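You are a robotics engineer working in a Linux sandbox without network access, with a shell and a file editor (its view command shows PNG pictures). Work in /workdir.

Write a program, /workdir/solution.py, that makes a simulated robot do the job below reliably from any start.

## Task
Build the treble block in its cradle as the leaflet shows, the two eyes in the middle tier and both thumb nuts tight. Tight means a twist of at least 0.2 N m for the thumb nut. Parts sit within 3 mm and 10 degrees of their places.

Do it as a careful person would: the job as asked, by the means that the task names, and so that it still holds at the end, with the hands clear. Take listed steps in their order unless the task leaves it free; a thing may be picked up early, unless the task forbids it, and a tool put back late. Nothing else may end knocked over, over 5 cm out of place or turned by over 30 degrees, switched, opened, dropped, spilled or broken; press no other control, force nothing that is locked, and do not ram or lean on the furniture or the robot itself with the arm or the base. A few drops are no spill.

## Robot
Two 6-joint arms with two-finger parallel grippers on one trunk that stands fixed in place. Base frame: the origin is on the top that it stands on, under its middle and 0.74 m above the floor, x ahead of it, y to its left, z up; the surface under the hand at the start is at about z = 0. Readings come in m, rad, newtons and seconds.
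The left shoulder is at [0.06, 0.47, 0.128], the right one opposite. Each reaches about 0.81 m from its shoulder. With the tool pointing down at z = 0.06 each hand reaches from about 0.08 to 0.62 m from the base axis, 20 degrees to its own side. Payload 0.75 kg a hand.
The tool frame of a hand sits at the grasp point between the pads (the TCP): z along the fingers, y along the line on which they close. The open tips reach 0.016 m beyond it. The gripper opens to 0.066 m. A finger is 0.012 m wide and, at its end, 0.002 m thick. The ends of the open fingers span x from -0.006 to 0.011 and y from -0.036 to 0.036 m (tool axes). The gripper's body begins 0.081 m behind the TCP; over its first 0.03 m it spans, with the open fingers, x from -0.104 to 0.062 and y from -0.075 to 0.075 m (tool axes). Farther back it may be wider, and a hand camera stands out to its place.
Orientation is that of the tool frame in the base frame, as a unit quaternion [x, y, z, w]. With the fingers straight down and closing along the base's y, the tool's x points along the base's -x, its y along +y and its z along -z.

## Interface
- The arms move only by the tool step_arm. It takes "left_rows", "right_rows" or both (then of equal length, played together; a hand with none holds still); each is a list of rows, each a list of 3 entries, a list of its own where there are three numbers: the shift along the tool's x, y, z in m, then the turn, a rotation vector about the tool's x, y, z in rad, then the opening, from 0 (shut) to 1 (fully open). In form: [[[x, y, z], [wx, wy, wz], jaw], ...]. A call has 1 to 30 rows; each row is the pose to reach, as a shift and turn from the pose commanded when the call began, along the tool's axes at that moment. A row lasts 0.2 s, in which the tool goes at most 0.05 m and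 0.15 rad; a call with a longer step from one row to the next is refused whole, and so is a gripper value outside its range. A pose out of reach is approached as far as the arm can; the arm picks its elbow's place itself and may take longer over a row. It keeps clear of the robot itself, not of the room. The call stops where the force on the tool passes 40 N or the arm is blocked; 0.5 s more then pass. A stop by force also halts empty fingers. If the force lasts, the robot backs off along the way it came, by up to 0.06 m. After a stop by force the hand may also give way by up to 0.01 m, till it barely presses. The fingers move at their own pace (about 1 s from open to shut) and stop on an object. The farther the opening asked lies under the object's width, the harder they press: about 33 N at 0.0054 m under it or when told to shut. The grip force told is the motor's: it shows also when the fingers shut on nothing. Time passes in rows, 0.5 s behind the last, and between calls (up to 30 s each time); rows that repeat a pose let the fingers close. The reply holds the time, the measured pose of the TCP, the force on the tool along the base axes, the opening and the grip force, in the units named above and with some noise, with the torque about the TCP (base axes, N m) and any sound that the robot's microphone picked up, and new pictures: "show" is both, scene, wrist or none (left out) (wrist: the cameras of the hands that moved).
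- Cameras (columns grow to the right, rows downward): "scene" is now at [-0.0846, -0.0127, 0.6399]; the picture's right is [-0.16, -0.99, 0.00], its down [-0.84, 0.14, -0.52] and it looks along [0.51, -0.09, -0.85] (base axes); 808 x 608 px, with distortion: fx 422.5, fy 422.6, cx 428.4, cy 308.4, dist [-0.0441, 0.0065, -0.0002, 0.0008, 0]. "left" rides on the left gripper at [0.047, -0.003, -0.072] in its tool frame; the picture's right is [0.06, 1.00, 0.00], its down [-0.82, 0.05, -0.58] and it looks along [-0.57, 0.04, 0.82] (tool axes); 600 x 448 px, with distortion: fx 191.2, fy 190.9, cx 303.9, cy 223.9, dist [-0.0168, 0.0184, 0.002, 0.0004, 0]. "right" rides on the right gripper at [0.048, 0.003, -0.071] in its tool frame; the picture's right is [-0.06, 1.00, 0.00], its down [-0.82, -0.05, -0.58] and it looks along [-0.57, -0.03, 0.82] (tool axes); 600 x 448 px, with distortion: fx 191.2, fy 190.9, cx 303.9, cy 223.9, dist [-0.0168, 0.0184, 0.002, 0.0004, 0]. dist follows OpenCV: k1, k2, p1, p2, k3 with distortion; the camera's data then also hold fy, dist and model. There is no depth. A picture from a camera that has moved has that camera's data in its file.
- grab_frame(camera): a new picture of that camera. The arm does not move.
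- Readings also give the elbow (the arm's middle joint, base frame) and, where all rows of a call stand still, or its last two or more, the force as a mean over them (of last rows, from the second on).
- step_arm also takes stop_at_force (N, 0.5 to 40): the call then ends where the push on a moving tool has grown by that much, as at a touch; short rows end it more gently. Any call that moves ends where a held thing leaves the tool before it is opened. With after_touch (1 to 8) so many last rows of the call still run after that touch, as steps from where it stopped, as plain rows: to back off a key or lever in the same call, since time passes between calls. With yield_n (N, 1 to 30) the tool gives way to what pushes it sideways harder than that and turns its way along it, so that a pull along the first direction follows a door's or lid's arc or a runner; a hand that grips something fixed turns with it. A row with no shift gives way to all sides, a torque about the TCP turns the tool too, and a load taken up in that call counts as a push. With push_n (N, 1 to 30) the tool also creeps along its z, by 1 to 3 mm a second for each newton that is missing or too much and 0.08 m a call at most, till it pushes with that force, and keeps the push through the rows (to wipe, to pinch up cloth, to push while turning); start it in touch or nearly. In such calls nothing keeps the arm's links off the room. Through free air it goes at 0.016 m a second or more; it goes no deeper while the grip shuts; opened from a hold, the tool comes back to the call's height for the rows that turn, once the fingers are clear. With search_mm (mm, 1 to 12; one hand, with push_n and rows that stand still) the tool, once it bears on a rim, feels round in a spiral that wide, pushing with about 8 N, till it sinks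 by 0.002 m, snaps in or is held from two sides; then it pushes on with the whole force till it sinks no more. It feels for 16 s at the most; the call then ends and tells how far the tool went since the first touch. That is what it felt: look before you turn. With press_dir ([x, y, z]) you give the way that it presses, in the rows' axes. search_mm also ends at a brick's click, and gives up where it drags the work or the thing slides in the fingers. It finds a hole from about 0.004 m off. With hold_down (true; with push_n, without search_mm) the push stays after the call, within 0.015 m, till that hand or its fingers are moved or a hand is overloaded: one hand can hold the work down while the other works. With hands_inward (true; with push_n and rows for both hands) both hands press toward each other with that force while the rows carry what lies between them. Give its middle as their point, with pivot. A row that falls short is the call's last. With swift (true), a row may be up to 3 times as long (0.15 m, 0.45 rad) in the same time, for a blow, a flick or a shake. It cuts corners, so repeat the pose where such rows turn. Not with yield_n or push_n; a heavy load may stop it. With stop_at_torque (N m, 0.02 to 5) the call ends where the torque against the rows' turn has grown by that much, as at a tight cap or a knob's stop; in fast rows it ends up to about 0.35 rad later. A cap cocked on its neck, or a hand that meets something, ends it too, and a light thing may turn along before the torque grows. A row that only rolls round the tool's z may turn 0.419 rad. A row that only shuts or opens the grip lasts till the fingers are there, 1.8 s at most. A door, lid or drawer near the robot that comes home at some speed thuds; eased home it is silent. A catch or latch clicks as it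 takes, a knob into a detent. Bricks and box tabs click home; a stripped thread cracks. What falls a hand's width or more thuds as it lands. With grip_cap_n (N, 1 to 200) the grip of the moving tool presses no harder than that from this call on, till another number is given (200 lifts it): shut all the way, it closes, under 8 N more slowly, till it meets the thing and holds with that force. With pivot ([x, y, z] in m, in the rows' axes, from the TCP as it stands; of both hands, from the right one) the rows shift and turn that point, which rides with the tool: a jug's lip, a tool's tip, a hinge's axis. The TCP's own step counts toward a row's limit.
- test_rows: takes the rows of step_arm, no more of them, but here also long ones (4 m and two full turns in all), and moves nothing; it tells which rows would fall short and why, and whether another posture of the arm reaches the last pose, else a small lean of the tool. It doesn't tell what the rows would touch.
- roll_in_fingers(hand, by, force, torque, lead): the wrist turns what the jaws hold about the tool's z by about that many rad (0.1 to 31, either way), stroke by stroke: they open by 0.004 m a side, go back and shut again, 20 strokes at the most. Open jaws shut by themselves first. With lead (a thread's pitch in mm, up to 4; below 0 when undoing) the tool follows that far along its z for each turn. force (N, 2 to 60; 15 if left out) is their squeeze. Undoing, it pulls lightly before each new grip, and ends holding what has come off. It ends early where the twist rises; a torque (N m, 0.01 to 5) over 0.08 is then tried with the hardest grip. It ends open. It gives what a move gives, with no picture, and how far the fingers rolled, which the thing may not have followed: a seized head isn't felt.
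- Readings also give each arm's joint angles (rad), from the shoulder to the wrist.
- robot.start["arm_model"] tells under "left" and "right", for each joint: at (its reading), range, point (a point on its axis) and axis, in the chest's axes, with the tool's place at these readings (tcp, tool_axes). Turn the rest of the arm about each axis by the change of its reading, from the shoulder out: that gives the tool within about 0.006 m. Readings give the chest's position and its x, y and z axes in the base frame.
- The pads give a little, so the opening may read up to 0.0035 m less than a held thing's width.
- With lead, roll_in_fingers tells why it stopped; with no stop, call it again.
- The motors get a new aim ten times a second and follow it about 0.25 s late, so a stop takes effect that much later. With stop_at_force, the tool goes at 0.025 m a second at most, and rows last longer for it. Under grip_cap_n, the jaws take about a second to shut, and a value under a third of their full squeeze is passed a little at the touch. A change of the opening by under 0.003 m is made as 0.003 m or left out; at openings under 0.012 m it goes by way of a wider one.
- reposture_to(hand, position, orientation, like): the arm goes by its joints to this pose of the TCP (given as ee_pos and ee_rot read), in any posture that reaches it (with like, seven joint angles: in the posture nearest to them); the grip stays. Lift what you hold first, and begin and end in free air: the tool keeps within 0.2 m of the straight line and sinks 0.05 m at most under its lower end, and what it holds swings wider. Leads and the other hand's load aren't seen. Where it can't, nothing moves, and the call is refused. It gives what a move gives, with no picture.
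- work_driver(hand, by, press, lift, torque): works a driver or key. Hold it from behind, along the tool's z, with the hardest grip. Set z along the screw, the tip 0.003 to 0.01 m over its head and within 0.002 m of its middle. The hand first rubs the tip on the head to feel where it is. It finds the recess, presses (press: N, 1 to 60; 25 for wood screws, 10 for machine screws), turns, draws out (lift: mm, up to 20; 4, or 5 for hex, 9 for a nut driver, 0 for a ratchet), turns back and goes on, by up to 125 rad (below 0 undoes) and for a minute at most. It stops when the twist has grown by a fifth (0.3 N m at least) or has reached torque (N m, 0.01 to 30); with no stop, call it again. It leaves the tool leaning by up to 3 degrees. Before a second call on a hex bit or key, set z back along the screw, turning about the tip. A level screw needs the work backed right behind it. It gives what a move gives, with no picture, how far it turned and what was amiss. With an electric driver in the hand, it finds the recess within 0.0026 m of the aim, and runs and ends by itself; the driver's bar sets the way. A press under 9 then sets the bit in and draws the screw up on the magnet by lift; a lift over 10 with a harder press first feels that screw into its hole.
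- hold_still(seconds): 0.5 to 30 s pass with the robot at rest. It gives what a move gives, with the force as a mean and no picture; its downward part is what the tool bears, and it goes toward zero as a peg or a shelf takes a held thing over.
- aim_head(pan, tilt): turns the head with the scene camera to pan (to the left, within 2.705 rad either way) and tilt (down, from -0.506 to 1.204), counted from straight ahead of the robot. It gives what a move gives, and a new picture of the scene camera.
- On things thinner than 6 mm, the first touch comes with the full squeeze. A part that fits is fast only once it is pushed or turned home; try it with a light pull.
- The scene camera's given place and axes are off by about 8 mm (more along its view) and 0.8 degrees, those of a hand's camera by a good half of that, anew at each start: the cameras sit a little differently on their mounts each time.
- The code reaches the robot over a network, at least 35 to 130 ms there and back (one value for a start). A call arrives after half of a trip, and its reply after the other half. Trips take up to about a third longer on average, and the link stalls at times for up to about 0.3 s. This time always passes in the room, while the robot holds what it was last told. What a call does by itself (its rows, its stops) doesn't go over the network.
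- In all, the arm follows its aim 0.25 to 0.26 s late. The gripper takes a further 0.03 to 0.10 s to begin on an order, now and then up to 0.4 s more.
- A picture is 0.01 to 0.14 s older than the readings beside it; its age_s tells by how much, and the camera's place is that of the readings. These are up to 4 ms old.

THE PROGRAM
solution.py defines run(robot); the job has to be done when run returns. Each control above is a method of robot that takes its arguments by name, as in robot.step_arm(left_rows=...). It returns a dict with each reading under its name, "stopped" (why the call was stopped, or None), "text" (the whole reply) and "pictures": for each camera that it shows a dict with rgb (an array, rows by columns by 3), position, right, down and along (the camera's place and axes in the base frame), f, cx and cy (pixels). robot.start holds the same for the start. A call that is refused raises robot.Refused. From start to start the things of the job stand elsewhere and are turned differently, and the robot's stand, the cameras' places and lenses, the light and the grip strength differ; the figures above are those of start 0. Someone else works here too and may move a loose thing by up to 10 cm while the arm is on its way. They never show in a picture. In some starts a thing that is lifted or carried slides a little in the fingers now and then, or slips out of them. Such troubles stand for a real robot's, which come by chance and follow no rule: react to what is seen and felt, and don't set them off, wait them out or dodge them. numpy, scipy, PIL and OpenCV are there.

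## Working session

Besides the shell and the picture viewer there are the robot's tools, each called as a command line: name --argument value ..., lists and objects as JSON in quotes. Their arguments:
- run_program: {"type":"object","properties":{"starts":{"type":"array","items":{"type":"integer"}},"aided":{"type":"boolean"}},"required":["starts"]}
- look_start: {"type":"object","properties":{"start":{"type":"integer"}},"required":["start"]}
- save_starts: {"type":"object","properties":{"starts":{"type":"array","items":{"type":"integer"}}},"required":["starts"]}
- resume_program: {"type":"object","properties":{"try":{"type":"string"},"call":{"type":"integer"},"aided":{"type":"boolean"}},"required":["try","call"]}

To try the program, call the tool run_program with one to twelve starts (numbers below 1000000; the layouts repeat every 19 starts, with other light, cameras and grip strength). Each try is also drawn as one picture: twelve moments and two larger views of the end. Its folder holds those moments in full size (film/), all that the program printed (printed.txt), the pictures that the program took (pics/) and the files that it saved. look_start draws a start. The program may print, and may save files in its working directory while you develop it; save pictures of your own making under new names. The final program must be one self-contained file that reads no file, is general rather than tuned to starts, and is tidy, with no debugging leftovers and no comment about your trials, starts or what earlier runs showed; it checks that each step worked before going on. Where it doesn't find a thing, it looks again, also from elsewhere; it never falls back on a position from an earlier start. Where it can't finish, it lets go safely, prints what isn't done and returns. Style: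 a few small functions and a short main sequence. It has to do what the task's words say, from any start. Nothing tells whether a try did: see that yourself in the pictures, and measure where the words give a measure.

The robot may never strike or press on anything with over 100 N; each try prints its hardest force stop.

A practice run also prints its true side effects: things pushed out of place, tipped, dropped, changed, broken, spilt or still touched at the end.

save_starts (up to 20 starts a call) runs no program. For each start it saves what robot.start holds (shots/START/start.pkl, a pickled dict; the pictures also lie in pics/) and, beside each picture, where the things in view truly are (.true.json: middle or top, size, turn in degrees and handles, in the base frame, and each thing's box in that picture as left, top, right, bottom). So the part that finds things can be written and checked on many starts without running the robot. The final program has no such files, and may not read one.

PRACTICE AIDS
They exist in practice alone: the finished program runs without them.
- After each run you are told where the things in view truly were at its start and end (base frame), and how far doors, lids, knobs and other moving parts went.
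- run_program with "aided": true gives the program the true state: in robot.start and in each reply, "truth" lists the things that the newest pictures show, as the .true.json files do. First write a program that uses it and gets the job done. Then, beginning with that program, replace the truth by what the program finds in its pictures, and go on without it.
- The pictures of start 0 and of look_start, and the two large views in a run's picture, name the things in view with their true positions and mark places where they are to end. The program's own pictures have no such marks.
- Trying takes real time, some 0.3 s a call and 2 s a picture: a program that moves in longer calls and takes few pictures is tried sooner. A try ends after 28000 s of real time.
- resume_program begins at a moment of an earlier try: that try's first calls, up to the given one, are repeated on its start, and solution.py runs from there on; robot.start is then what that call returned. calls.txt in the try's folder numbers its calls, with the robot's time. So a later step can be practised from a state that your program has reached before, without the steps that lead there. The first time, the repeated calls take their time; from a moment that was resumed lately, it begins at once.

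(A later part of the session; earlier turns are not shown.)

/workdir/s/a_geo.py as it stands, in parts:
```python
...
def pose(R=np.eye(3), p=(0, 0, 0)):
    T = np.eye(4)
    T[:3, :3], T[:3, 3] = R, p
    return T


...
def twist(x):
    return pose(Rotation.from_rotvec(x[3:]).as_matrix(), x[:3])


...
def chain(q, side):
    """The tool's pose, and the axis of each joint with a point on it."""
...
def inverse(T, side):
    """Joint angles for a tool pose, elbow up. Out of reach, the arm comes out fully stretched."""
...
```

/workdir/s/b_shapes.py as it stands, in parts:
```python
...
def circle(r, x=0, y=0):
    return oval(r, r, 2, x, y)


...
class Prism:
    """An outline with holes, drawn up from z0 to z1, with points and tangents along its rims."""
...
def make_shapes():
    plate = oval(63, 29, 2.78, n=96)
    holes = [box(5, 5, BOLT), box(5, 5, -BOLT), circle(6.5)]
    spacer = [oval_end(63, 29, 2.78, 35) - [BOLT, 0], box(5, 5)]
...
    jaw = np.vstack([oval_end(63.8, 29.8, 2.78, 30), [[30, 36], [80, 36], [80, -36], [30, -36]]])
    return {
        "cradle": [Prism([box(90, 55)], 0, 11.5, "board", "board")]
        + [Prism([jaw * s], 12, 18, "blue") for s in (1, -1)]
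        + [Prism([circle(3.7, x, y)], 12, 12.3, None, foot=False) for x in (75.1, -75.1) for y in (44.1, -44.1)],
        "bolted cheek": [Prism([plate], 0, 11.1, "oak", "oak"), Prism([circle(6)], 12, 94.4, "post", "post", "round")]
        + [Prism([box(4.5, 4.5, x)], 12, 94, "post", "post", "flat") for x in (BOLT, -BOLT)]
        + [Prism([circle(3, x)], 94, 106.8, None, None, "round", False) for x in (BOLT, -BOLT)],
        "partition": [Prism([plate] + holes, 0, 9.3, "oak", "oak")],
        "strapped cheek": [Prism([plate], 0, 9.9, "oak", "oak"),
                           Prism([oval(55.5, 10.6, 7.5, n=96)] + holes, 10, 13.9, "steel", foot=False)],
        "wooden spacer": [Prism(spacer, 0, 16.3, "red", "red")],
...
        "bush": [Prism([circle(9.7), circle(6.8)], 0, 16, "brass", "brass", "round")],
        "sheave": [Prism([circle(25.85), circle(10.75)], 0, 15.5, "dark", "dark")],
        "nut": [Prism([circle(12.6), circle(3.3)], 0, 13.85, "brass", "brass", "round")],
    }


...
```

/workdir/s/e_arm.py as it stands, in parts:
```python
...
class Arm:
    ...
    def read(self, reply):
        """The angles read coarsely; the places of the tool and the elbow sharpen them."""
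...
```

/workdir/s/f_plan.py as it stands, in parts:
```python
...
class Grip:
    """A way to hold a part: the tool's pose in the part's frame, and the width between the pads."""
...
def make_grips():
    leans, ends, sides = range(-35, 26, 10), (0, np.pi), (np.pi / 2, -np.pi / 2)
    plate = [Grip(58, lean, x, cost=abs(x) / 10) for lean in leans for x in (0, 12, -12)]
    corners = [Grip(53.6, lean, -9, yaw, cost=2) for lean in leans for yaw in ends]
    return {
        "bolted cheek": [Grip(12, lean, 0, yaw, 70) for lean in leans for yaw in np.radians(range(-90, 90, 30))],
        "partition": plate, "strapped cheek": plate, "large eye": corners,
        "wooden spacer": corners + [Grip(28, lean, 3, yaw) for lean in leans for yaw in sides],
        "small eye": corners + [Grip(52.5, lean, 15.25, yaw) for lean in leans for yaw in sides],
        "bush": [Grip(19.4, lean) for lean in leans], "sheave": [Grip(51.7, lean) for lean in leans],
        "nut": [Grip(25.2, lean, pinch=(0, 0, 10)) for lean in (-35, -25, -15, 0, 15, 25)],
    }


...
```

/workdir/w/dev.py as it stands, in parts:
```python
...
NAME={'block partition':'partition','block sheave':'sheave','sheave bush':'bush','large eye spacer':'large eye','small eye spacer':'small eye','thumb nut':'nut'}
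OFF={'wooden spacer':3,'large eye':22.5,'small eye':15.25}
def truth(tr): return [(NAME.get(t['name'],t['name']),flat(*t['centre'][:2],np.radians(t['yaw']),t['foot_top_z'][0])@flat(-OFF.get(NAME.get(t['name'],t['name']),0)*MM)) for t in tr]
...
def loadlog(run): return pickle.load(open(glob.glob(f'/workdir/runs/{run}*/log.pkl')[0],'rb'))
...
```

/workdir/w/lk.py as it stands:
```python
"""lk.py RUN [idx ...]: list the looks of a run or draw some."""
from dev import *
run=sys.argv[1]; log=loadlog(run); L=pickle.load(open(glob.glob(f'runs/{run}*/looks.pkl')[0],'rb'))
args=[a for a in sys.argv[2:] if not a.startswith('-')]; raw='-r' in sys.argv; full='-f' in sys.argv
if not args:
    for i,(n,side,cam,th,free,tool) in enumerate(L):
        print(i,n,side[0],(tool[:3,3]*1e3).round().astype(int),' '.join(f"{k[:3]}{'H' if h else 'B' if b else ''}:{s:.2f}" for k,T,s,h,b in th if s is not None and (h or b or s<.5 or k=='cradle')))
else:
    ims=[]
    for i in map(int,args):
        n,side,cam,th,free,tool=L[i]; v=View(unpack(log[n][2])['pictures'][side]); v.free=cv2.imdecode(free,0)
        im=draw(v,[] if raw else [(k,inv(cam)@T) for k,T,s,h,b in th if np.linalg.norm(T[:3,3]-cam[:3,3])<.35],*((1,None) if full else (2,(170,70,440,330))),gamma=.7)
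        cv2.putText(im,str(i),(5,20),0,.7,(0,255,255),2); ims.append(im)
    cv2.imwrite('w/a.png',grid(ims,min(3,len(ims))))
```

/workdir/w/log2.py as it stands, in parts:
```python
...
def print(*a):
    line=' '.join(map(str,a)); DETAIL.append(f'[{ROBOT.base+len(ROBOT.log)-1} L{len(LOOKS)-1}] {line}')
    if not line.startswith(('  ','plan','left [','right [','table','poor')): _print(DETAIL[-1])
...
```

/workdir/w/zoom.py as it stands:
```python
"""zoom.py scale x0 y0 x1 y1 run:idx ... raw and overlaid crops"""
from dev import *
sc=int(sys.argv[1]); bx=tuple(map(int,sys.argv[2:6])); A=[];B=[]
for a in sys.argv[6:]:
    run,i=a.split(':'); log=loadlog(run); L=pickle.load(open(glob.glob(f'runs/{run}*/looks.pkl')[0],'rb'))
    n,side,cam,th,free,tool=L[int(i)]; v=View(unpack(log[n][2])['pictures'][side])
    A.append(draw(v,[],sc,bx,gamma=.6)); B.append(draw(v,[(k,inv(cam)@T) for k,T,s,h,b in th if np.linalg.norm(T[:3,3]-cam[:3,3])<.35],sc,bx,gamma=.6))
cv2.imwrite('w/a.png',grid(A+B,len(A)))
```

View /workdir/runs/020_start4/film.png

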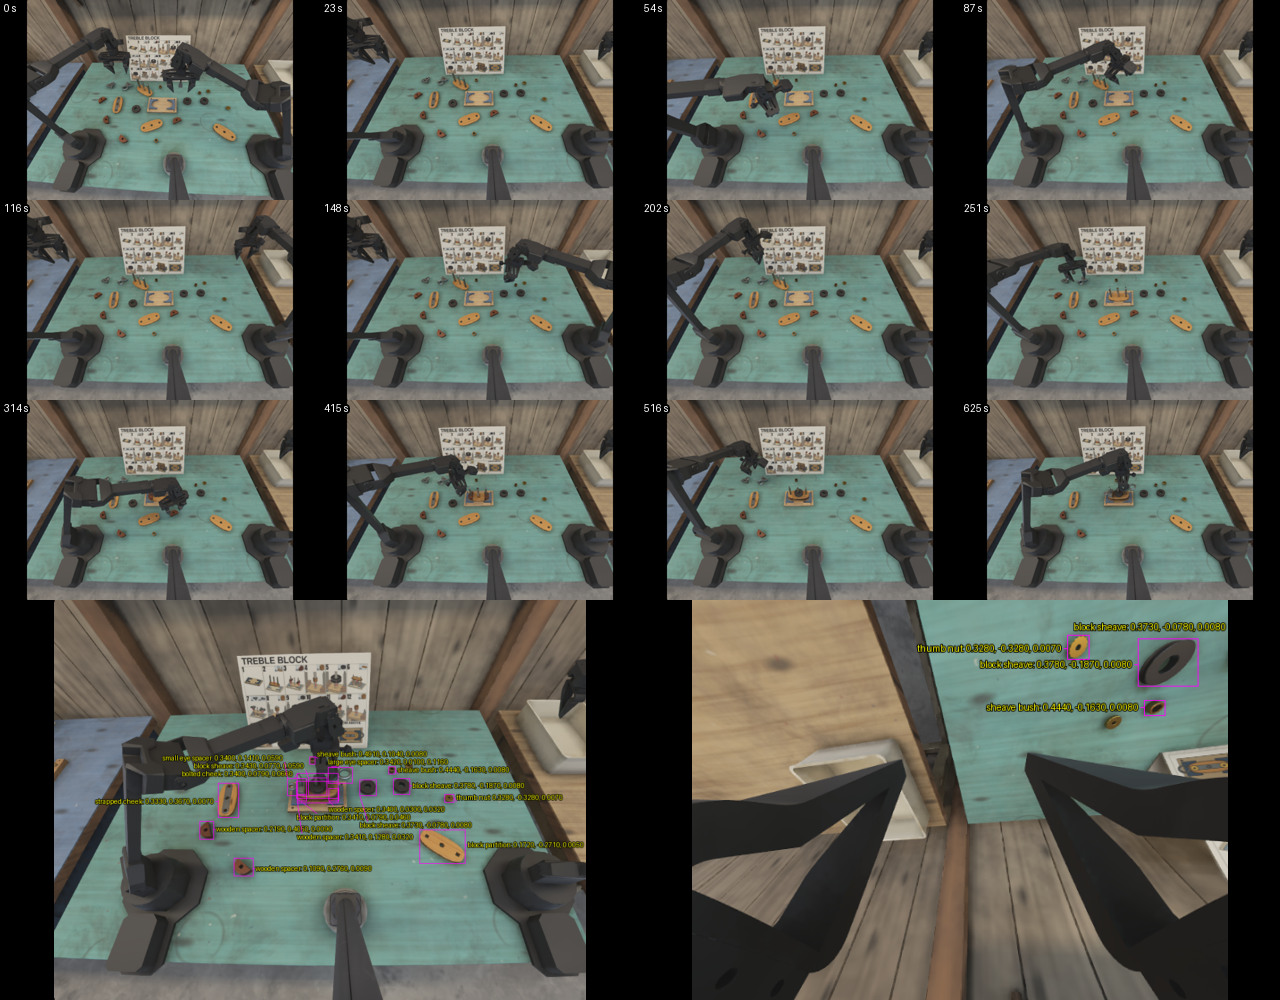

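```bash
cd /workdir; sed -n '/STEP 3/,/STEP 6/p' runs/020_start4/detail.txt | cut -c1-130
```

```text
[85 L27]   STEP 3 bush
[85 L27] plan bush 2.4 left direct w 19 lean -15 drop 4 take 0.2 put 2.0 [0.11 0.09]
[88 L28]   pick [0.4 0.5 0.1] share 0.92
[89 L29]   pick [ 0.4 -0.4  0.1] share 0.76
[90 L29]   width 18.5 of 19.4 28.6
[91 L30]   in hand [ 0.6 -0.3  0.9 -0.9 -1.1 -1.4]
[94 L32] slid? bush 0.83 0.53 [  1.2  -0.2  -1.1   1.5 -29.5   0.4]
[94 L33]   line 88 [ -0.3  -0.3   0.6 -26.7 -13.3   0.3] 0.83
[95 L34]   lower 75 [-0.4  0.2  0.1  2.  -1.9 -1.2] [ 1.6 -0.8  3.6]
[96 L34]   lower 57 [ 0.2  0.4  0.   4.4 -0.2 -4.9] [-0.3 -1.2  4.8]
[97 L34]   lower 39 [ 0.   0.6 -0.3  4.3 -1.3 -5.3] [ 0.7 -1.7  5.4]
[98 L34]   lower 21 [-0.3  0.7  0.7  4.2 -3.2 -6.6] [ 3.8 -7.4  6.2]
[99 L34]   lower 4 [ 0.9  0.5  3.5 -1.3 -8.2 -1.6] [ 2.5 -5.9  9.3]
[101 L35]   put [-0.7 -0.4 -0.  -0.1 -0.4 -8.4] share 0.97
[101 L35]   STEP 4 sheave
[101 L35] plan sheave 0.5 left direct w 52 lean -5 drop 0 take 0.2 put 0.3 [0.3  0.24]
[104 L36]   pick [-0.8  1.  -0.4] share 0.90
[105 L37]   pick [-1.1  0.4 -0.2] share 0.85
[106 L37]   width 50.6 of 51.7 28.7
[107 L38]   in hand [ 0.9 -0.8  0.4 -7.  -3.5 -0.7]
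[109 L40] slid? sheave 0.75 0.42 [  0.2   0.6   3.6 -41.5  -0.2  -4.1]
[109 L41]   line 88 [  1.    1.4  -3.   35.2 -36.1   1.6] 0.76
[110 L42]   line 88 [-0.6  0.  -1.3  8.3 -0.4 -1. ] 0.76
[111 L42]   lower 75 [ 1.1  0.3  0.5  6.6 -2.8 -0.1] [ 2.8 -4.4  5.1]
[112 L42]   lower 60 [ 0.8  0.2 -0.3  4.2  1.3  3.9] [-0.2  0.3  3.1]
[113 L42]   lower 45 [ 0.6  0.8  1.3  2.3 -0.2  4.7] [ 2.1 -3.4  6.8]
[114 L42]   lower 30 [ 1.1  0.6 -0.1  2.6 -0.2  4.9] [ 2.9 -4.5  4.9]
[115 L43]   line 20 [ 0.   0.5 -0.1  2.7  0.9  0.1] 0.71
[116 L44]   lower 7 [ 0.5 -0.2  0.2  7.   2.1 -1.1] [ 3.7 -2.7  6.3]
[117 L44]   lower 0 [ 0.1 -0.1  1.4  7.8  0.2 -3.2] [ 4.7 -3.8 11.5]
[119 L45]   put [-0.  0.  0. -0.  0.  0.] share 0.12
[119 L45]   STEP 5 partition
[119 L45] plan partition 0.5 left direct w 58 lean -5 drop 0 take 0.2 put 0.3 [0.2  0.13]
[121 L46]   pick [ 0.3 -0.2  0.3] share 0.64
[122 L47]   pick [ 0.4  0.1 -0. ] share 0.67
[123 L47]   width 57.1 of 58.0 28.7
[124 L48]   in hand [0.1 0.1 0.4 2.1 3.6 1.8]
[126 L50]   line 84 [-0.6  0.5  0.5  0.6  0.  -0.4] 0.81
[127 L50]   lower 71 [-0.7  0.5 -0.5  1.1  0.8 -2.2] [0.  0.4 4.1]
[128 L51]   line 71 [-0.3  0.3 -0.7 -4.3  1.3  0.9] 0.84
[129 L52]   lower 58 [-0.4  0.4  0.8 -3.4  2.5 -0.6] [ 2.1 -3.4  5.5]
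[130 L52]   lower 39 [-0.4  0.3  0.1  2.1 -2.3 -1.6] [ 1.8 -3.2  5.2]
[131 L52]   lower 20 [-0.4 -0.2  0.6 -2.4 -3.3 -2.5] [ 3.  -4.   5.7]
[132 L52]   lower 0 [-0.6 -0.2  0.3 -1.3 -2.4 -1.6] [ 3.1 -3.6  5.2]
[134 L53]   put [-0.2 -0.4 -0.3 -0.   1.3  4.2] share 0.96
[134 L53]   STEP 6 small eye
```

```bash
cd /workdir; python3 w/lk.py 020_start4 44 45 46 48 50 53 -r -f; python3 - <<'P'
import sys; sys.path.insert(0,'w')
from dev import *
log=loadlog('020_start4')
for n in range(116,135):
    r=log[n][2]; print(n,r['t'],r['left_ee_pos'],r['left_contact_force'],r['left_gripper_width'],r['left_grasp_force'],[ (t['centre'],t['tilt']) for t in r.get('truth',[]) or [] if t['centre'][2]>.02 and 'block sheave' in t['name']])
P
```

```text
116 455.4 [0.3409, 0.0733, 0.0535] [3.7, -2.7, 6.3] 0.0502 27.9 [([0.341, 0.079, 0.039], 4)]
117 457.2 [0.3406, 0.0735, 0.0476] [4.7, -3.8, 11.5] 0.0502 27.8 [([0.341, 0.079, 0.034], 4)]
118 459.4 [0.3379, 0.0713, 0.0477] [-3.5, 2.5, -1.4] 0.0599 0.0 [([0.341, 0.079, 0.034], 4)]
119 463.5 [0.3381, 0.0732, 0.1545] [-2.2, 1.6, -10.3] 0.0602 0.1 [([0.341, 0.081, 0.14], 5)]
120 470.4 [0.1983, 0.1224, 0.0746] [6.8, -16.0, -2.1] 0.066 0.1 [([0.206, 0.133, 0.06], 8)]
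121 473.6 [0.1976, 0.1229, 0.059] [2.2, -3.0, 5.8] 0.066 0.2 [([0.206, 0.133, 0.045], 8)]
122 476.6 [0.1977, 0.1227, 0.0188] [2.4, -2.6, 5.9] 0.066 0.0 []
123 478.1 [0.1977, 0.1226, 0.0186] [3.7, -9.4, 11.1] 0.0571 28.7 []
124 480.3 [0.1964, 0.1234, 0.0477] [-0.9, 2.0, -10.5] 0.0571 29.2 [([0.2, 0.13, 0.047], 0)]
125 485.4 [0.2811, 0.0876, 0.1714] [-6.4, 12.3, -4.7] 0.0571 28.7 [([0.285, 0.092, 0.17], 0)]
126 488.6 [0.3392, 0.0725, 0.1437] [1.0, -2.3, 5.4] 0.0571 29.1 [([0.343, 0.077, 0.143], 0)]
127 490.7 [0.3391, 0.0724, 0.1299] [0.0, 0.4, 4.1] 0.0571 28.6 [([0.343, 0.077, 0.129], 0)]
128 494.1 [0.3393, 0.0726, 0.1298] [2.3, -1.7, 5.5] 0.0571 28.8 [([0.343, 0.077, 0.129], 0)]
129 496.2 [0.339, 0.0726, 0.1182] [2.1, -3.4, 5.5] 0.0571 28.8 [([0.343, 0.077, 0.118], 0)]
130 498.6 [0.3391, 0.0723, 0.0987] [1.8, -3.2, 5.2] 0.0571 29.6 [([0.343, 0.077, 0.098], 0)]
131 500.8 [0.3397, 0.0724, 0.0797] [3.0, -4.0, 5.7] 0.0571 28.8 [([0.343, 0.077, 0.079], 0)]
132 502.9 [0.3396, 0.0721, 0.0598] [3.1, -3.6, 5.2] 0.0571 29.0 [([0.343, 0.077, 0.059], 0)]
133 504.7 [0.3399, 0.072, 0.0599] [5.0, -7.6, 2.0] 0.066 0.1 [([0.344, 0.077, 0.059], 0)]
134 508.9 [0.3383, 0.0728, 0.165] [-2.1, 2.5, -9.5] 0.066 0.0 [([0.344, 0.077, 0.059], 0)]
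```

View /workdir/w/a.png

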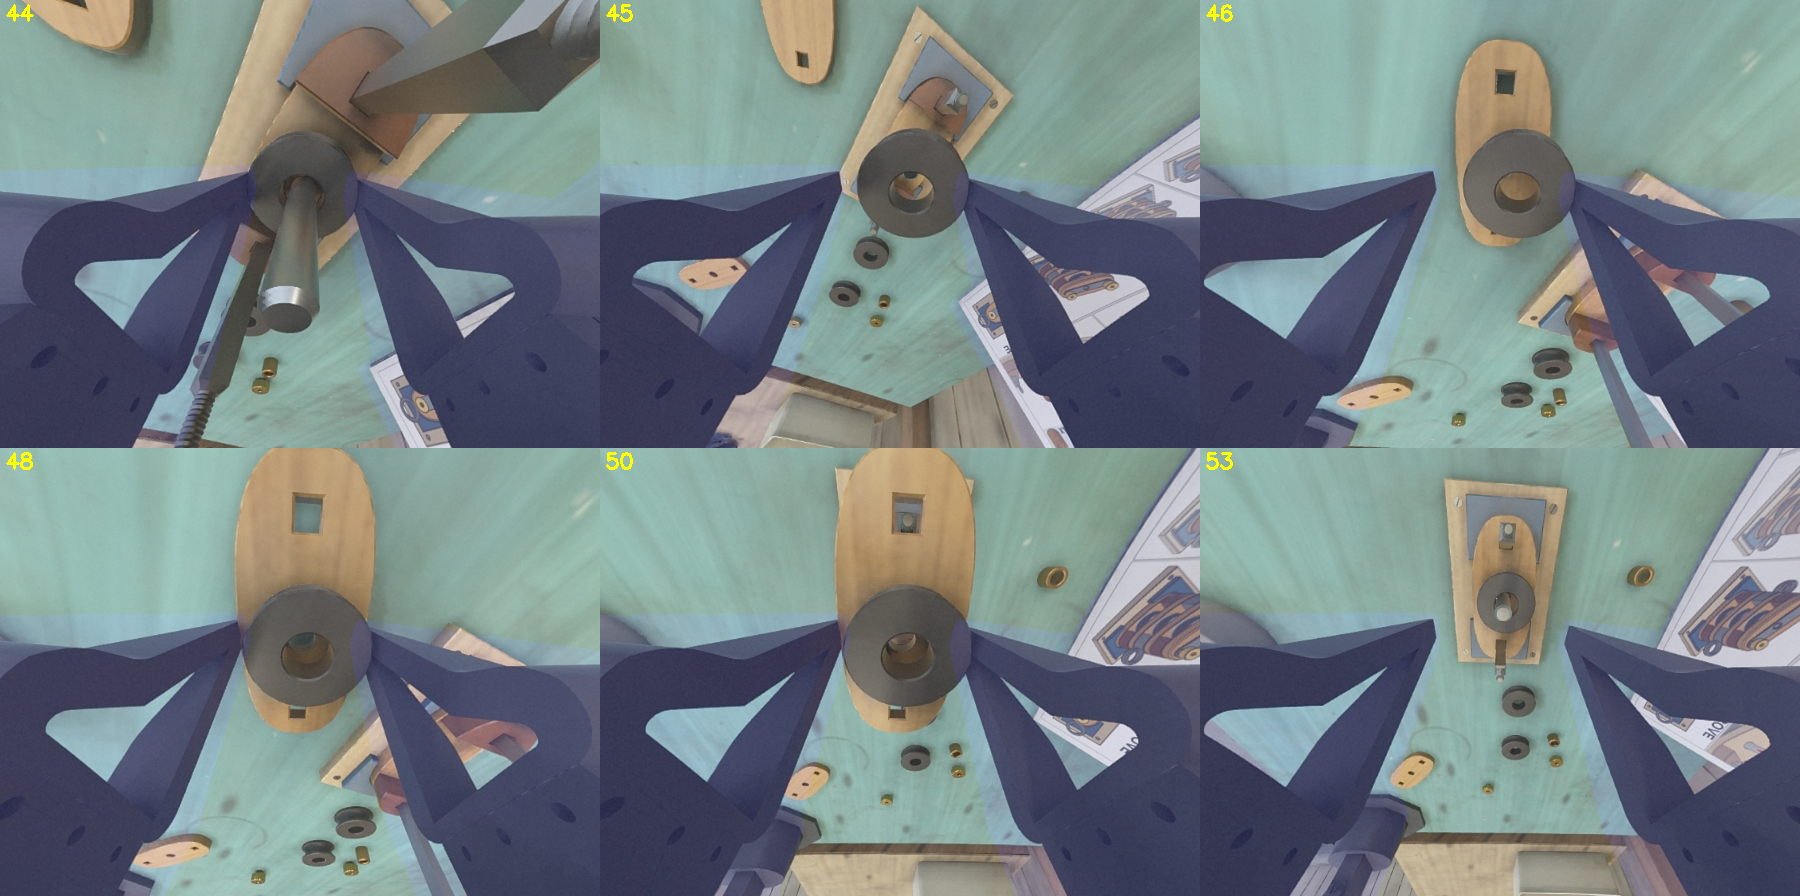

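```bash
cd /workdir; cat > w/jt.py <<'P'
"""jt.py RUN side a b: commanded and read joints, torques"""
from dev import *
run,side,a,b=sys.argv[1],sys.argv[2],int(sys.argv[3]),int(sys.argv[4]); log=loadlog(run); sg=np.array([-1,1,1,-1,1,-1]) if side=='left' else 1
C=None; last=None
for n,(name,kw,r,_) in enumerate(log[:b+1]):
    if name=='reposture_to' and kw['hand']==side: C=pose(Rotation.from_quat(kw['orientation']).as_matrix(),kw['position'])
    if side+'_rows' in kw: m=kw[side+'_rows'][-1]; C=C@twist(np.r_[m[0],m[1]])
    if n>=a:
        q=np.delete(r[side+'_joint angles'],2)*sg; T,ax,at=chain(q,side); qc=inverse(C,side)
        F=np.array(r[side+'_contact_force']); M=np.array(r[side+'_wrist_torque']); tau=(ax*(M+np.cross(T[:3,3]-at,F))).sum(1)
        f=lambda v,k='%5.0f':''.join(k%x for x in v)
        print(n,'q',f(q*1e3,'%6.0f'),'| q-qc',f((q-qc)*1e3),'| tau',f(tau,'%5.1f'))
P
python3 w/jt.py 020_start12 right 111 129; python3 w/jt.py 020_start4 left 159 172
```

```text
111 q   1197   438  1182    14  1419   117 | q-qc    -1   12    6   -0    5    2 | tau  -0.5  2.3  6.3 -0.2  4.0 -0.0
112 q   1131   661   888    31  1485    47 | q-qc     2   45   -4   -3    7    2 | tau   0.5 -1.0 -4.2  0.1 -3.6  0.0
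113 q   1131   661   932    31  1438    47 | q-qc     2   43   -5   -5    5    5 | tau  -0.1 -2.5 -6.2 -0.0 -4.6  0.0
114 q   1131   660   890    35  1484    47 | q-qc     3   42   -5   -1    8    5 | tau   0.1 -2.2 -6.0  0.2 -4.6  0.0
115 q   1131   658   935    35  1435    42 | q-qc     3   37   -3   -2    3    1 | tau   0.1 -1.9 -5.1  0.2 -3.8  0.1
116 q   1129   658   892    37  1478    44 | q-qc     2   37   -4    0    4    3 | tau   0.0 -2.5 -5.6  0.0 -4.0  0.0
117 q   1129   660   948    35  1429    44 | q-qc     1    4   11   -2   -4    3 | tau  -0.1 -1.1  0.1 -0.1  0.7  0.0
118 q   1129   665   991    35  1379    42 | q-qc     1    5   10   -2   -6    1 | tau   0.1 -3.0 -3.2 -0.0 -1.3  0.0
119 q   1129   674  1023    35  1339    42 | q-qc     1    7    4   -2   -2    1 | tau  -0.3 -2.8 -2.9 -0.2 -1.1 -0.0
120 q   1129   682  1056    37  1299    37 | q-qc     1    5    5   -0    0   -4 | tau  -0.1 -1.6 -0.5 -0.1  0.4  0.0
121 q   1131   695  1065    37  1279    45 | q-qc     3   10   -6   -0    8    4 | tau   0.5 -1.7 -0.9  0.1  0.2 -0.0
122 q   1131   696  1087    37  1244    45 | q-qc     2   -1   -8    5    8    4 | tau  -0.1 -8.8 -8.1  0.2 -2.7  0.0
123 q   1134   695  1080    28  1262    44 | q-qc     4   13    2   -3   -1    2 | tau   0.4 -1.8 -2.5  0.1 -1.3 -0.0
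124 q   1133   693  1077    33  1267    49 | q-qc     4   17   -7    0    9    5 | tau   0.6 -3.2 -4.2  0.2 -2.1 -0.0
125 q   1133   688  1103    33  1229    44 | q-qc     4    7  -14    1   16   -0 | tau   0.4 -8.8 -7.9  0.2 -2.5  0.0
126 q   1136   681  1101    26  1241    51 | q-qc     7   15   -0   -5    2    6 | tau   0.8 -2.1 -2.3  0.3 -0.9  0.0
127 q   1133   682  1114    35  1218    44 | q-qc     5   10  -17    1   21   -0 | tau   0.7 -8.5 -7.7  0.3 -2.5 -0.0
128 q   1133   667  1117    35  1222    42 | q-qc     5   11    2    2   -2   -3 | tau   0.4 -2.5 -2.8  0.1 -1.1  0.0
129 q   1133   672  1133    33  1197    47 | q-qc     5    6  -11   -0   14   -1 | tau   0.4 -8.5 -7.6  0.4 -2.4 -0.0
159 q  -1084   412  1196    31  1587 -2676 | q-qc     2   43   28   -2  -13    9 | tau   0.0  4.5  2.8 -0.1 -0.3  0.0
160 q  -1002   604   965    30  1613 -2601 | q-qc     2    8    4    5   -3   -0 | tau   0.1 -1.8 -1.4  0.1 -0.2 -0.1
161 q  -1004   602  1011    24  1567 -2601 | q-qc    -5   51    2    3    1   -1 | tau  -0.3 -1.1 -6.5  0.1 -5.3 -0.0
162 q  -1000   597  1016    19  1566 -2601 | q-qc     3    7    7   -2    0   -2 | tau   0.5 -1.9 -2.2  0.1 -0.8  0.0
163 q  -1002   599  1014    21  1560 -2602 | q-qc     1   11    4   -1   -2   -2 | tau  -0.4 -1.6 -2.0 -0.2 -0.8  0.0
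164 q  -1002   595  1021    23  1555 -2601 | q-qc    -0    9    9    2   -6   -3 | tau  -0.3 -1.7 -2.3  0.1 -1.0  0.0
165 q  -1000   592  1044    23  1531 -2601 | q-qc     1    3   -3    2    9   -3 | tau   0.2 -7.7 -7.1  0.2 -2.1  0.0
166 q  -1000   592  1016    23  1562 -2597 | q-qc     0    7    5    3   -1   -0 | tau   0.1 -2.2 -2.2  0.0 -0.6  0.0
167 q  -1000   592  1045    26  1529 -2599 | q-qc     1    3   -4    6    9   -1 | tau   0.5 -6.2 -4.1  0.4 -0.4  0.1
168 q  -1000   592  1019    21  1557 -2597 | q-qc     0    6    7    2   -3   -1 | tau  -0.1 -1.1 -0.5 -0.0  0.1  0.0
169 q  -1000   593  1016    21  1560 -2597 | q-qc    -0    7    4    1    1   -2 | tau   0.2 -1.5 -1.0  0.0  0.1 -0.0
170 q  -1000   593  1040    24  1532 -2597 | q-qc     0    4  -10    3   15   -2 | tau   0.5 -8.7 -7.7  0.2 -2.2  0.0
171 q   -998   593  1014    21  1560 -2595 | q-qc     2    7    1   -1    2   -1 | tau   0.3 -1.8 -2.0  0.3 -0.7  0.0
172 q  -1000   590  1045    23  1527 -2594 | q-qc     1    1   -7   -0   11    0 | tau   0.4 -8.6 -8.1  0.1 -2.6 -0.0
```

```bash
cd /workdir
python3 w/zoom.py 3 220 50 400 260 020_start4:64 020_start4:65 020_start4:70 020_start4:60
```

```text
(no output)
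```

View /workdir/w/a.png

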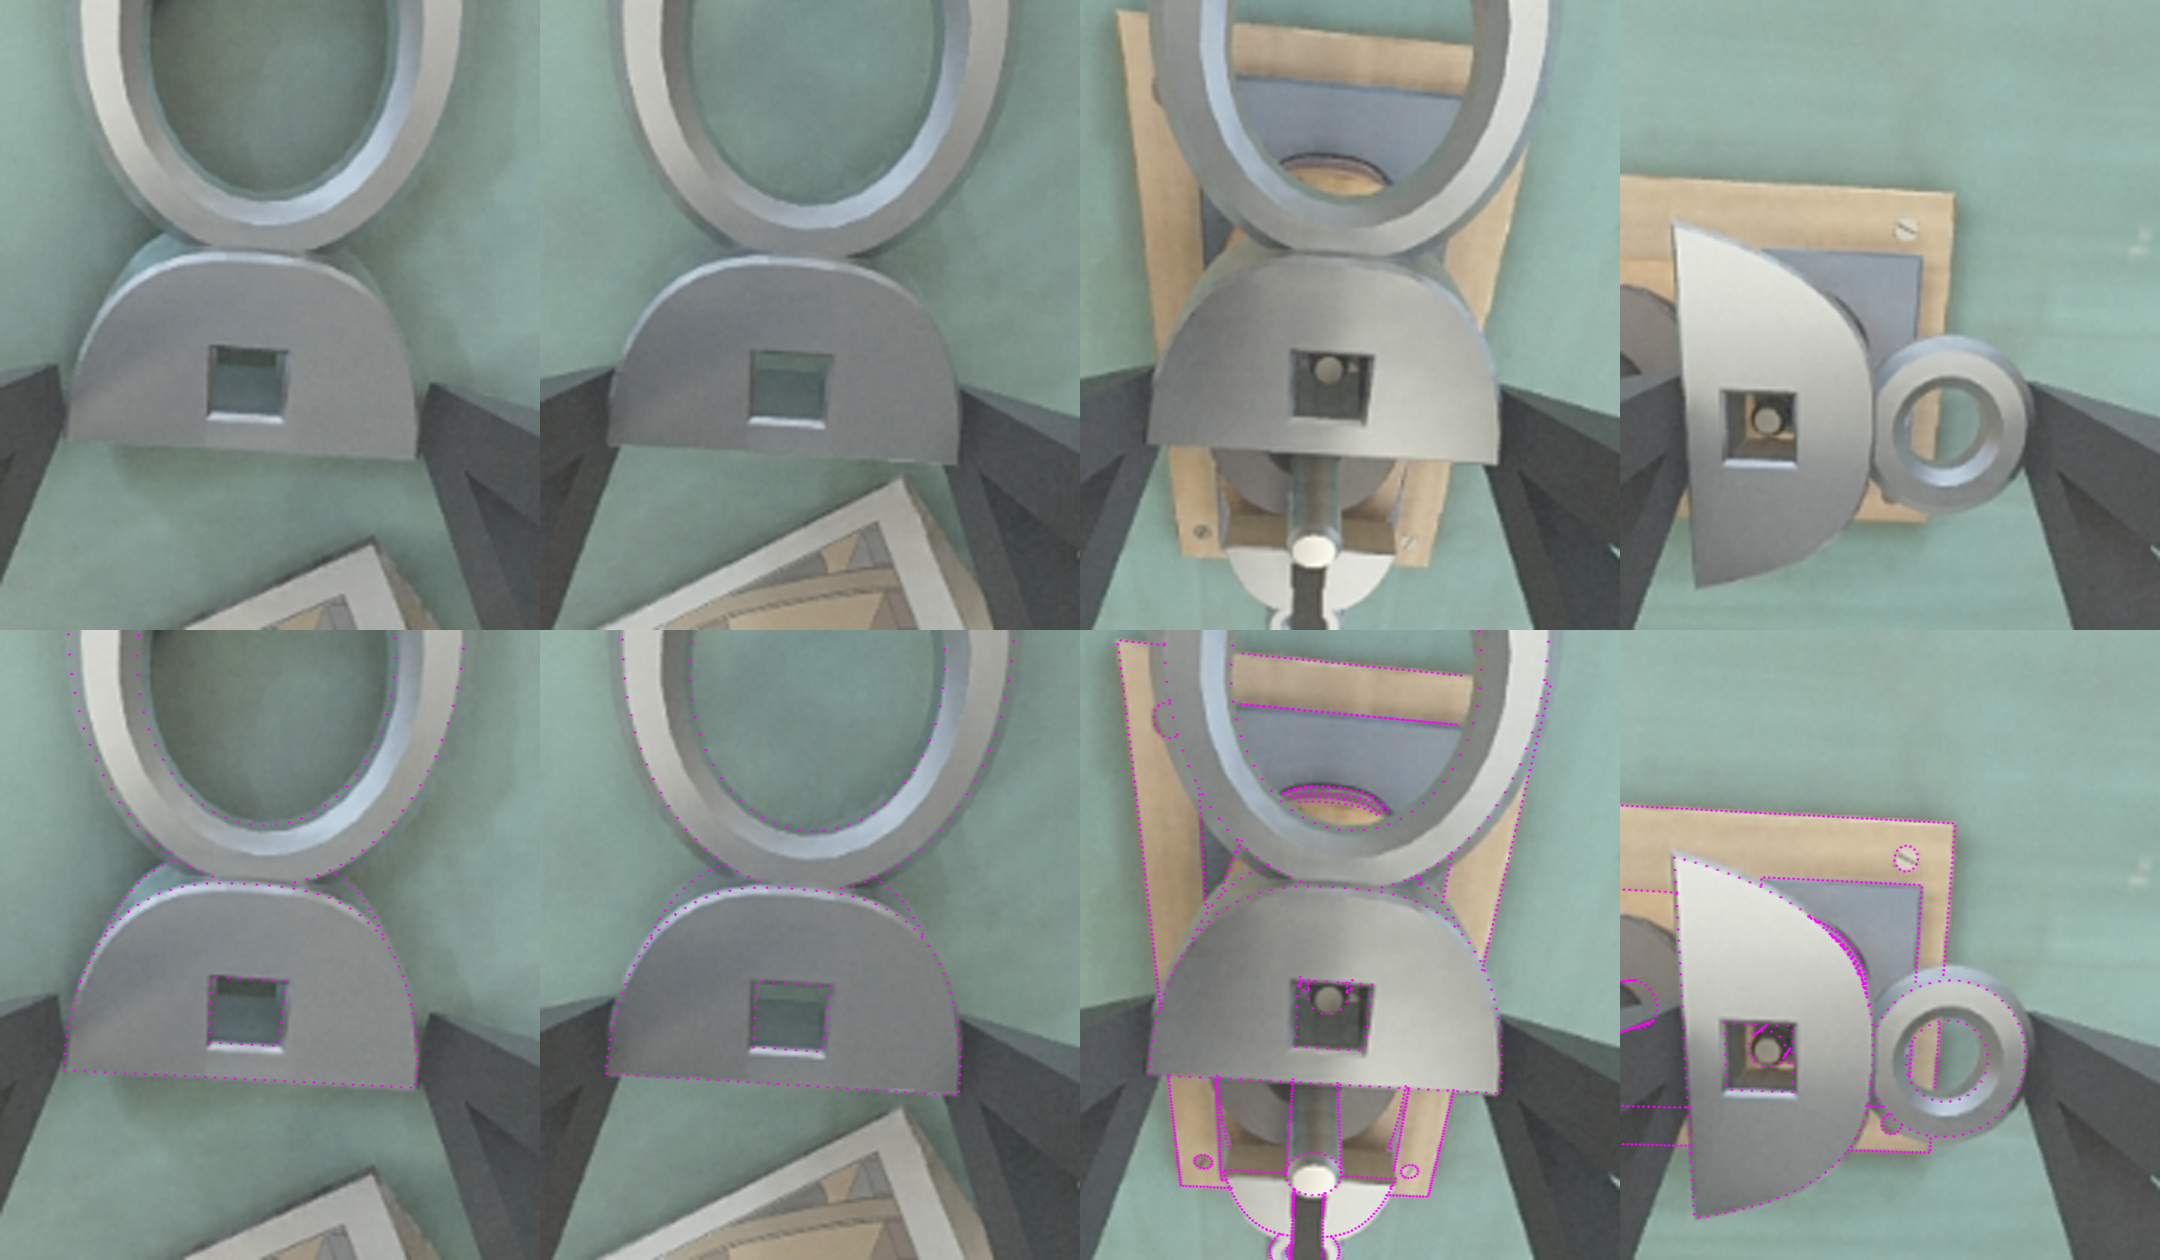

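```bash
cd /workdir; python3 w/rect.py "large eye" 14.5 -14 60 -28 28 .11 020_start4:63 020_start4:64 020_start4:66; cp w/a.png w/b.png; python3 w/rect.py "small eye" 14.5 -14 60 -28 28 .11 020_start4:54 020_start4:55 020_start4:57; python3 -c "
import cv2,numpy as np
a=cv2.imread('w/b.png');b=cv2.imread('w/a.png');print(a.shape);h=a.shape[0]//2;w=a.shape[1]//2
f=lambda a:np.hstack([a[:h],a[h:,:w]])
cv2.imwrite('w/a.png',np.vstack([f(a),f(b)]))"
```

```text
(1020, 1346, 3)
```

View /workdir/w/a.png

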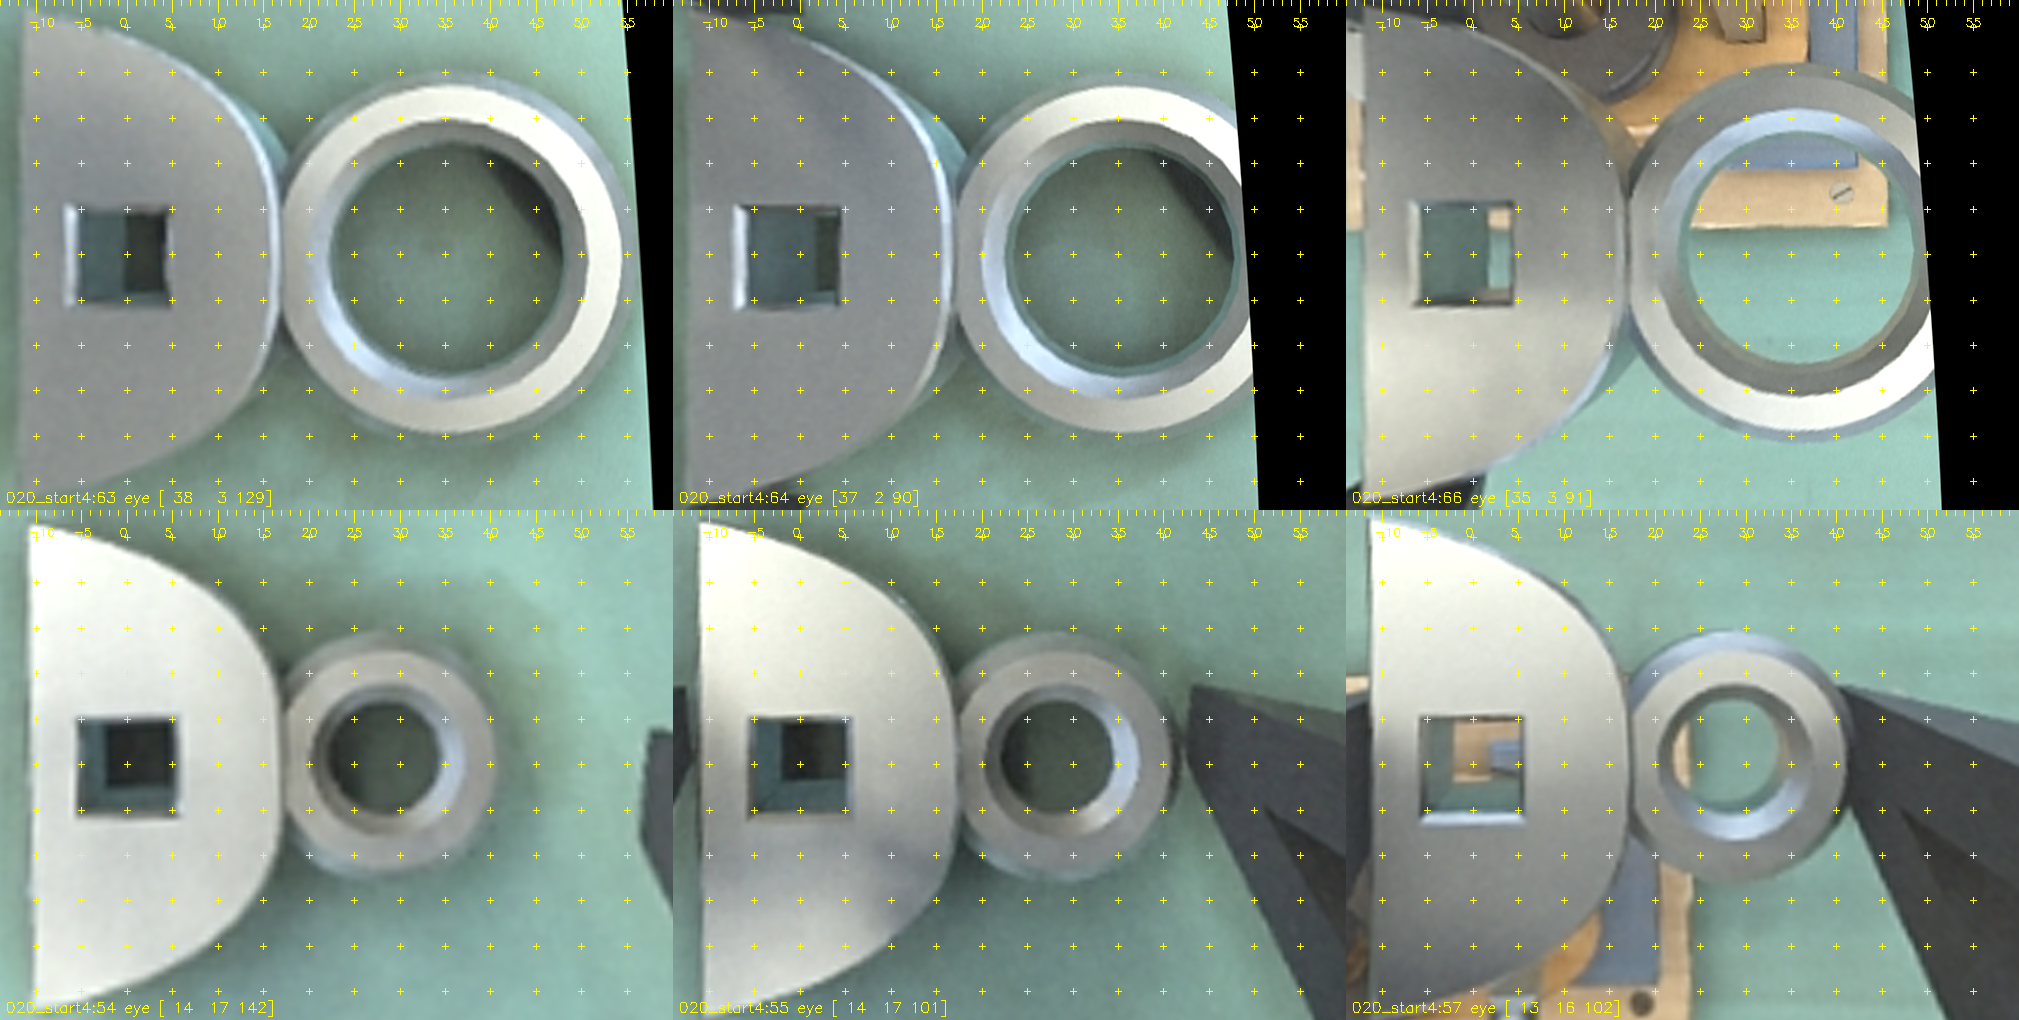

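```bash
cd /workdir; python3 - <<'P'
def sub(f,a,b):
    s=open(f).read(); assert a in s,(f,a); open(f,'w').write(s.replace(a,b))
f='s/b_shapes.py'
sub(f,'''        "small eye": [Prism([circle(12.5, 29), circle(6.5, 29)], 3, 12.5, "steel", foot=False), eye],
        "large eye": [Prism([circle(20.1, 36), circle(13.3, 36)], 3, 12.7, "steel", foot=False), eye],
''','''        "small eye": eye(6.5, 14), "large eye": eye(13, 21),
''')
sub(f,'''    eye = Prism(spacer, 0, 16.3, "steel", "mirror")
''','')
sub(f,'''    return {
        "cradle"''','''
    def eye(inner, outer):
        x = outer + 14.4
        return [Prism([circle(outer, x), circle(inner, x)], 3.8, 12.6, "steel"),
                Prism([circle(outer - 2, x), circle(inner + 2, x)], 12.6, 14.7, "steel", foot=False),
                Prism(spacer, 0, 16.3, "steel", "mirror")]

    return {
        "cradle"''')
sub('s/f_plan.py','Grip(52.5, lean, 15.25, yaw)','Grip(53.4, lean, 15.7, yaw)')
sub('w/dev.py',"'large eye':22.5,'small eye':15.25","'large eye':22.7,'small eye':15.7")
P
cat > solution.py <<'P'
import numpy as np
def run(robot):
    def go(tag,rows,**kw):
        r=robot.step_arm(left_rows=rows,show="wrist",**kw)
        print(tag,r['left_ee_pos'],r['left_contact_force'],r['left_gripper_width'],r['left_grasp_force'],r['stopped'],[(t['centre'],t['tilt']) for t in r.get('truth',[]) if t['centre'][2]>.02 and 'block sheave' in t['name']])
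    Z=[0,0,0]; o=.06/.066
    go('open',[[Z,Z,o]]*3)
    go('wait',[[Z,Z,o]]*10)
    go('up',[[[0,0,-.025],Z,o]]*4)
    go('down',[[[0,0,.025],Z,o]]*4)
    go('full',[[Z,Z,1]]*6)
    go('up',[[[0,0,-.025],Z,1]]*4)
    go('side+',[[[0,.006,0],Z,1]]*8)
    go('back',[[[0,-.006,0],Z,1]]*4)
    go('roll',[[Z,[0,0,.15],1]]*3+[[Z,[0,0,0],1]]*3+[[Z,[0,0,-.15],1]]*3+[[Z,[0,0,0],1]]*3)
    go('down',[[[0,0,.032],Z,1]]*8)
    go('up',[[[0,0,-.032],Z,1]]*4)
P
```

```text
(no output)
```

resume_program --try "020_start4" --call 117 --aided true

```text
start 4: the program ran to its end; ended at 479 s after 11 calls; force stops 0; side effects: none; picture: runs/021_start4/film.png
truly, at the start (base frame, m): bolted cheek middle [0.453, 0.21, 0.054], turned 56.0 degrees; wooden spacer middle [0.219, 0.405, 0.009], turned 115.0 degrees; wooden spacer middle [0.235, -0.009, 0.009], turned 28.0 degrees; sheave bush middle [0.111, 0.096, 0.008], turned 167.0 degrees; block sheave middle [0.303, 0.24, 0.008], turned 20.0 degrees; block partition middle [0.198, 0.13, 0.005], turned -67.0 degrees; large eye spacer middle [0.486, 0.346, 0.009], turned 142.0 degrees; small eye spacer middle [0.504, 0.462, 0.009], turned -20.0 degrees; sheave bush middle [0.491, 0.104, 0.008], turned 79.0 degrees; block sheave middle [0.378, -0.187, 0.008], turned -102.0 degrees; block partition middle [0.172, -0.271, 0.005], turned -127.0 degrees; wooden spacer middle [0.367, 0.486, 0.009], turned 50.0 degrees; wooden spacer middle [0.109, 0.276, 0.009], turned 144.0 degrees; sheave bush middle [0.444, -0.163, 0.008], turned 140.0 degrees; block sheave middle [0.373, -0.078, 0.008], turned -128.0 degrees; strapped cheek middle [0.333, 0.367, 0.007], turned 6.0 degrees
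truly, at the end (base frame, m): bolted cheek middle [0.341, 0.08, 0.066], turned 90.0 degrees; wooden spacer middle [0.219, 0.405, 0.009], turned 115.0 degrees; wooden spacer middle [0.341, 0.031, 0.033], turned -90.0 degrees; sheave bush middle [0.341, 0.08, 0.032], turned 127.0 degrees; block sheave middle [0.34, 0.08, 0.032], turned 7.0 degrees; block partition middle [0.198, 0.13, 0.005], turned -67.0 degrees; large eye spacer middle [0.486, 0.346, 0.009], turned 142.0 degrees; sheave bush middle [0.491, 0.104, 0.008], turned 79.0 degrees; block sheave middle [0.378, -0.187, 0.008], turned -102.0 degrees; block partition middle [0.172, -0.271, 0.005], turned -127.0 degrees; wooden spacer middle [0.341, 0.129, 0.033], turned 91.0 degrees; wooden spacer middle [0.109, 0.276, 0.009], turned 144.0 degrees; sheave bush middle [0.444, -0.163, 0.008], turned 140.0 degrees; block sheave middle [0.373, -0.078, 0.008], turned -128.0 degrees; strapped cheek middle [0.333, 0.367, 0.007], turned 6.0 degrees; thumb nut middle [0.328, -0.328, 0.007], turned 136.0 degrees
open [0.3378, 0.0715, 0.0478] [-4.5, 2.4, -1.3] 0.0599 0.0 None [([0.341, 0.079, 0.034], 4)]
wait [0.3379, 0.0715, 0.0478] [-2.5, 1.4, -0.3] 0.0599 0.0 None [([0.341, 0.079, 0.034], 4)]
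up [0.3371, 0.0747, 0.0557] [-6.9, 7.8, -5.9] 0.0602 0.0 None [([0.34, 0.08, 0.032], 0)]
down [0.339, 0.0721, 0.0454] [3.6, -6.7, 4.6] 0.0602 0.0 None [([0.34, 0.08, 0.032], 0)]
full [0.3394, 0.0726, 0.0453] [-1.7, 3.1, -0.7] 0.066 0.0 None [([0.34, 0.08, 0.032], 0)]
up [0.3377, 0.0747, 0.0565] [-7.6, 8.9, -5.7] 0.066 0.0 None [([0.34, 0.08, 0.032], 0)]
side+ [0.3431, 0.0774, 0.058] [-6.6, 9.1, -4.6] 0.066 0.0 None [([0.34, 0.08, 0.032], 0)]
back [0.3408, 0.0756, 0.0585] [0.1, 0.1, -1.4] 0.066 0.0 None [([0.34, 0.08, 0.032], 0)]
roll [0.3411, 0.0746, 0.0584] [-1.4, 2.1, -2.6] 0.066 0.0 None [([0.34, 0.08, 0.032], 0)]
down [0.3407, 0.0733, 0.0418] [7.0, -8.3, 13.8] 0.0659 0.0 None [([0.34, 0.08, 0.032], 0)]
up [0.3386, 0.0761, 0.0544] [-4.8, 7.6, -6.0] 0.066 0.1 None [([0.34, 0.08, 0.032], 0)]
```

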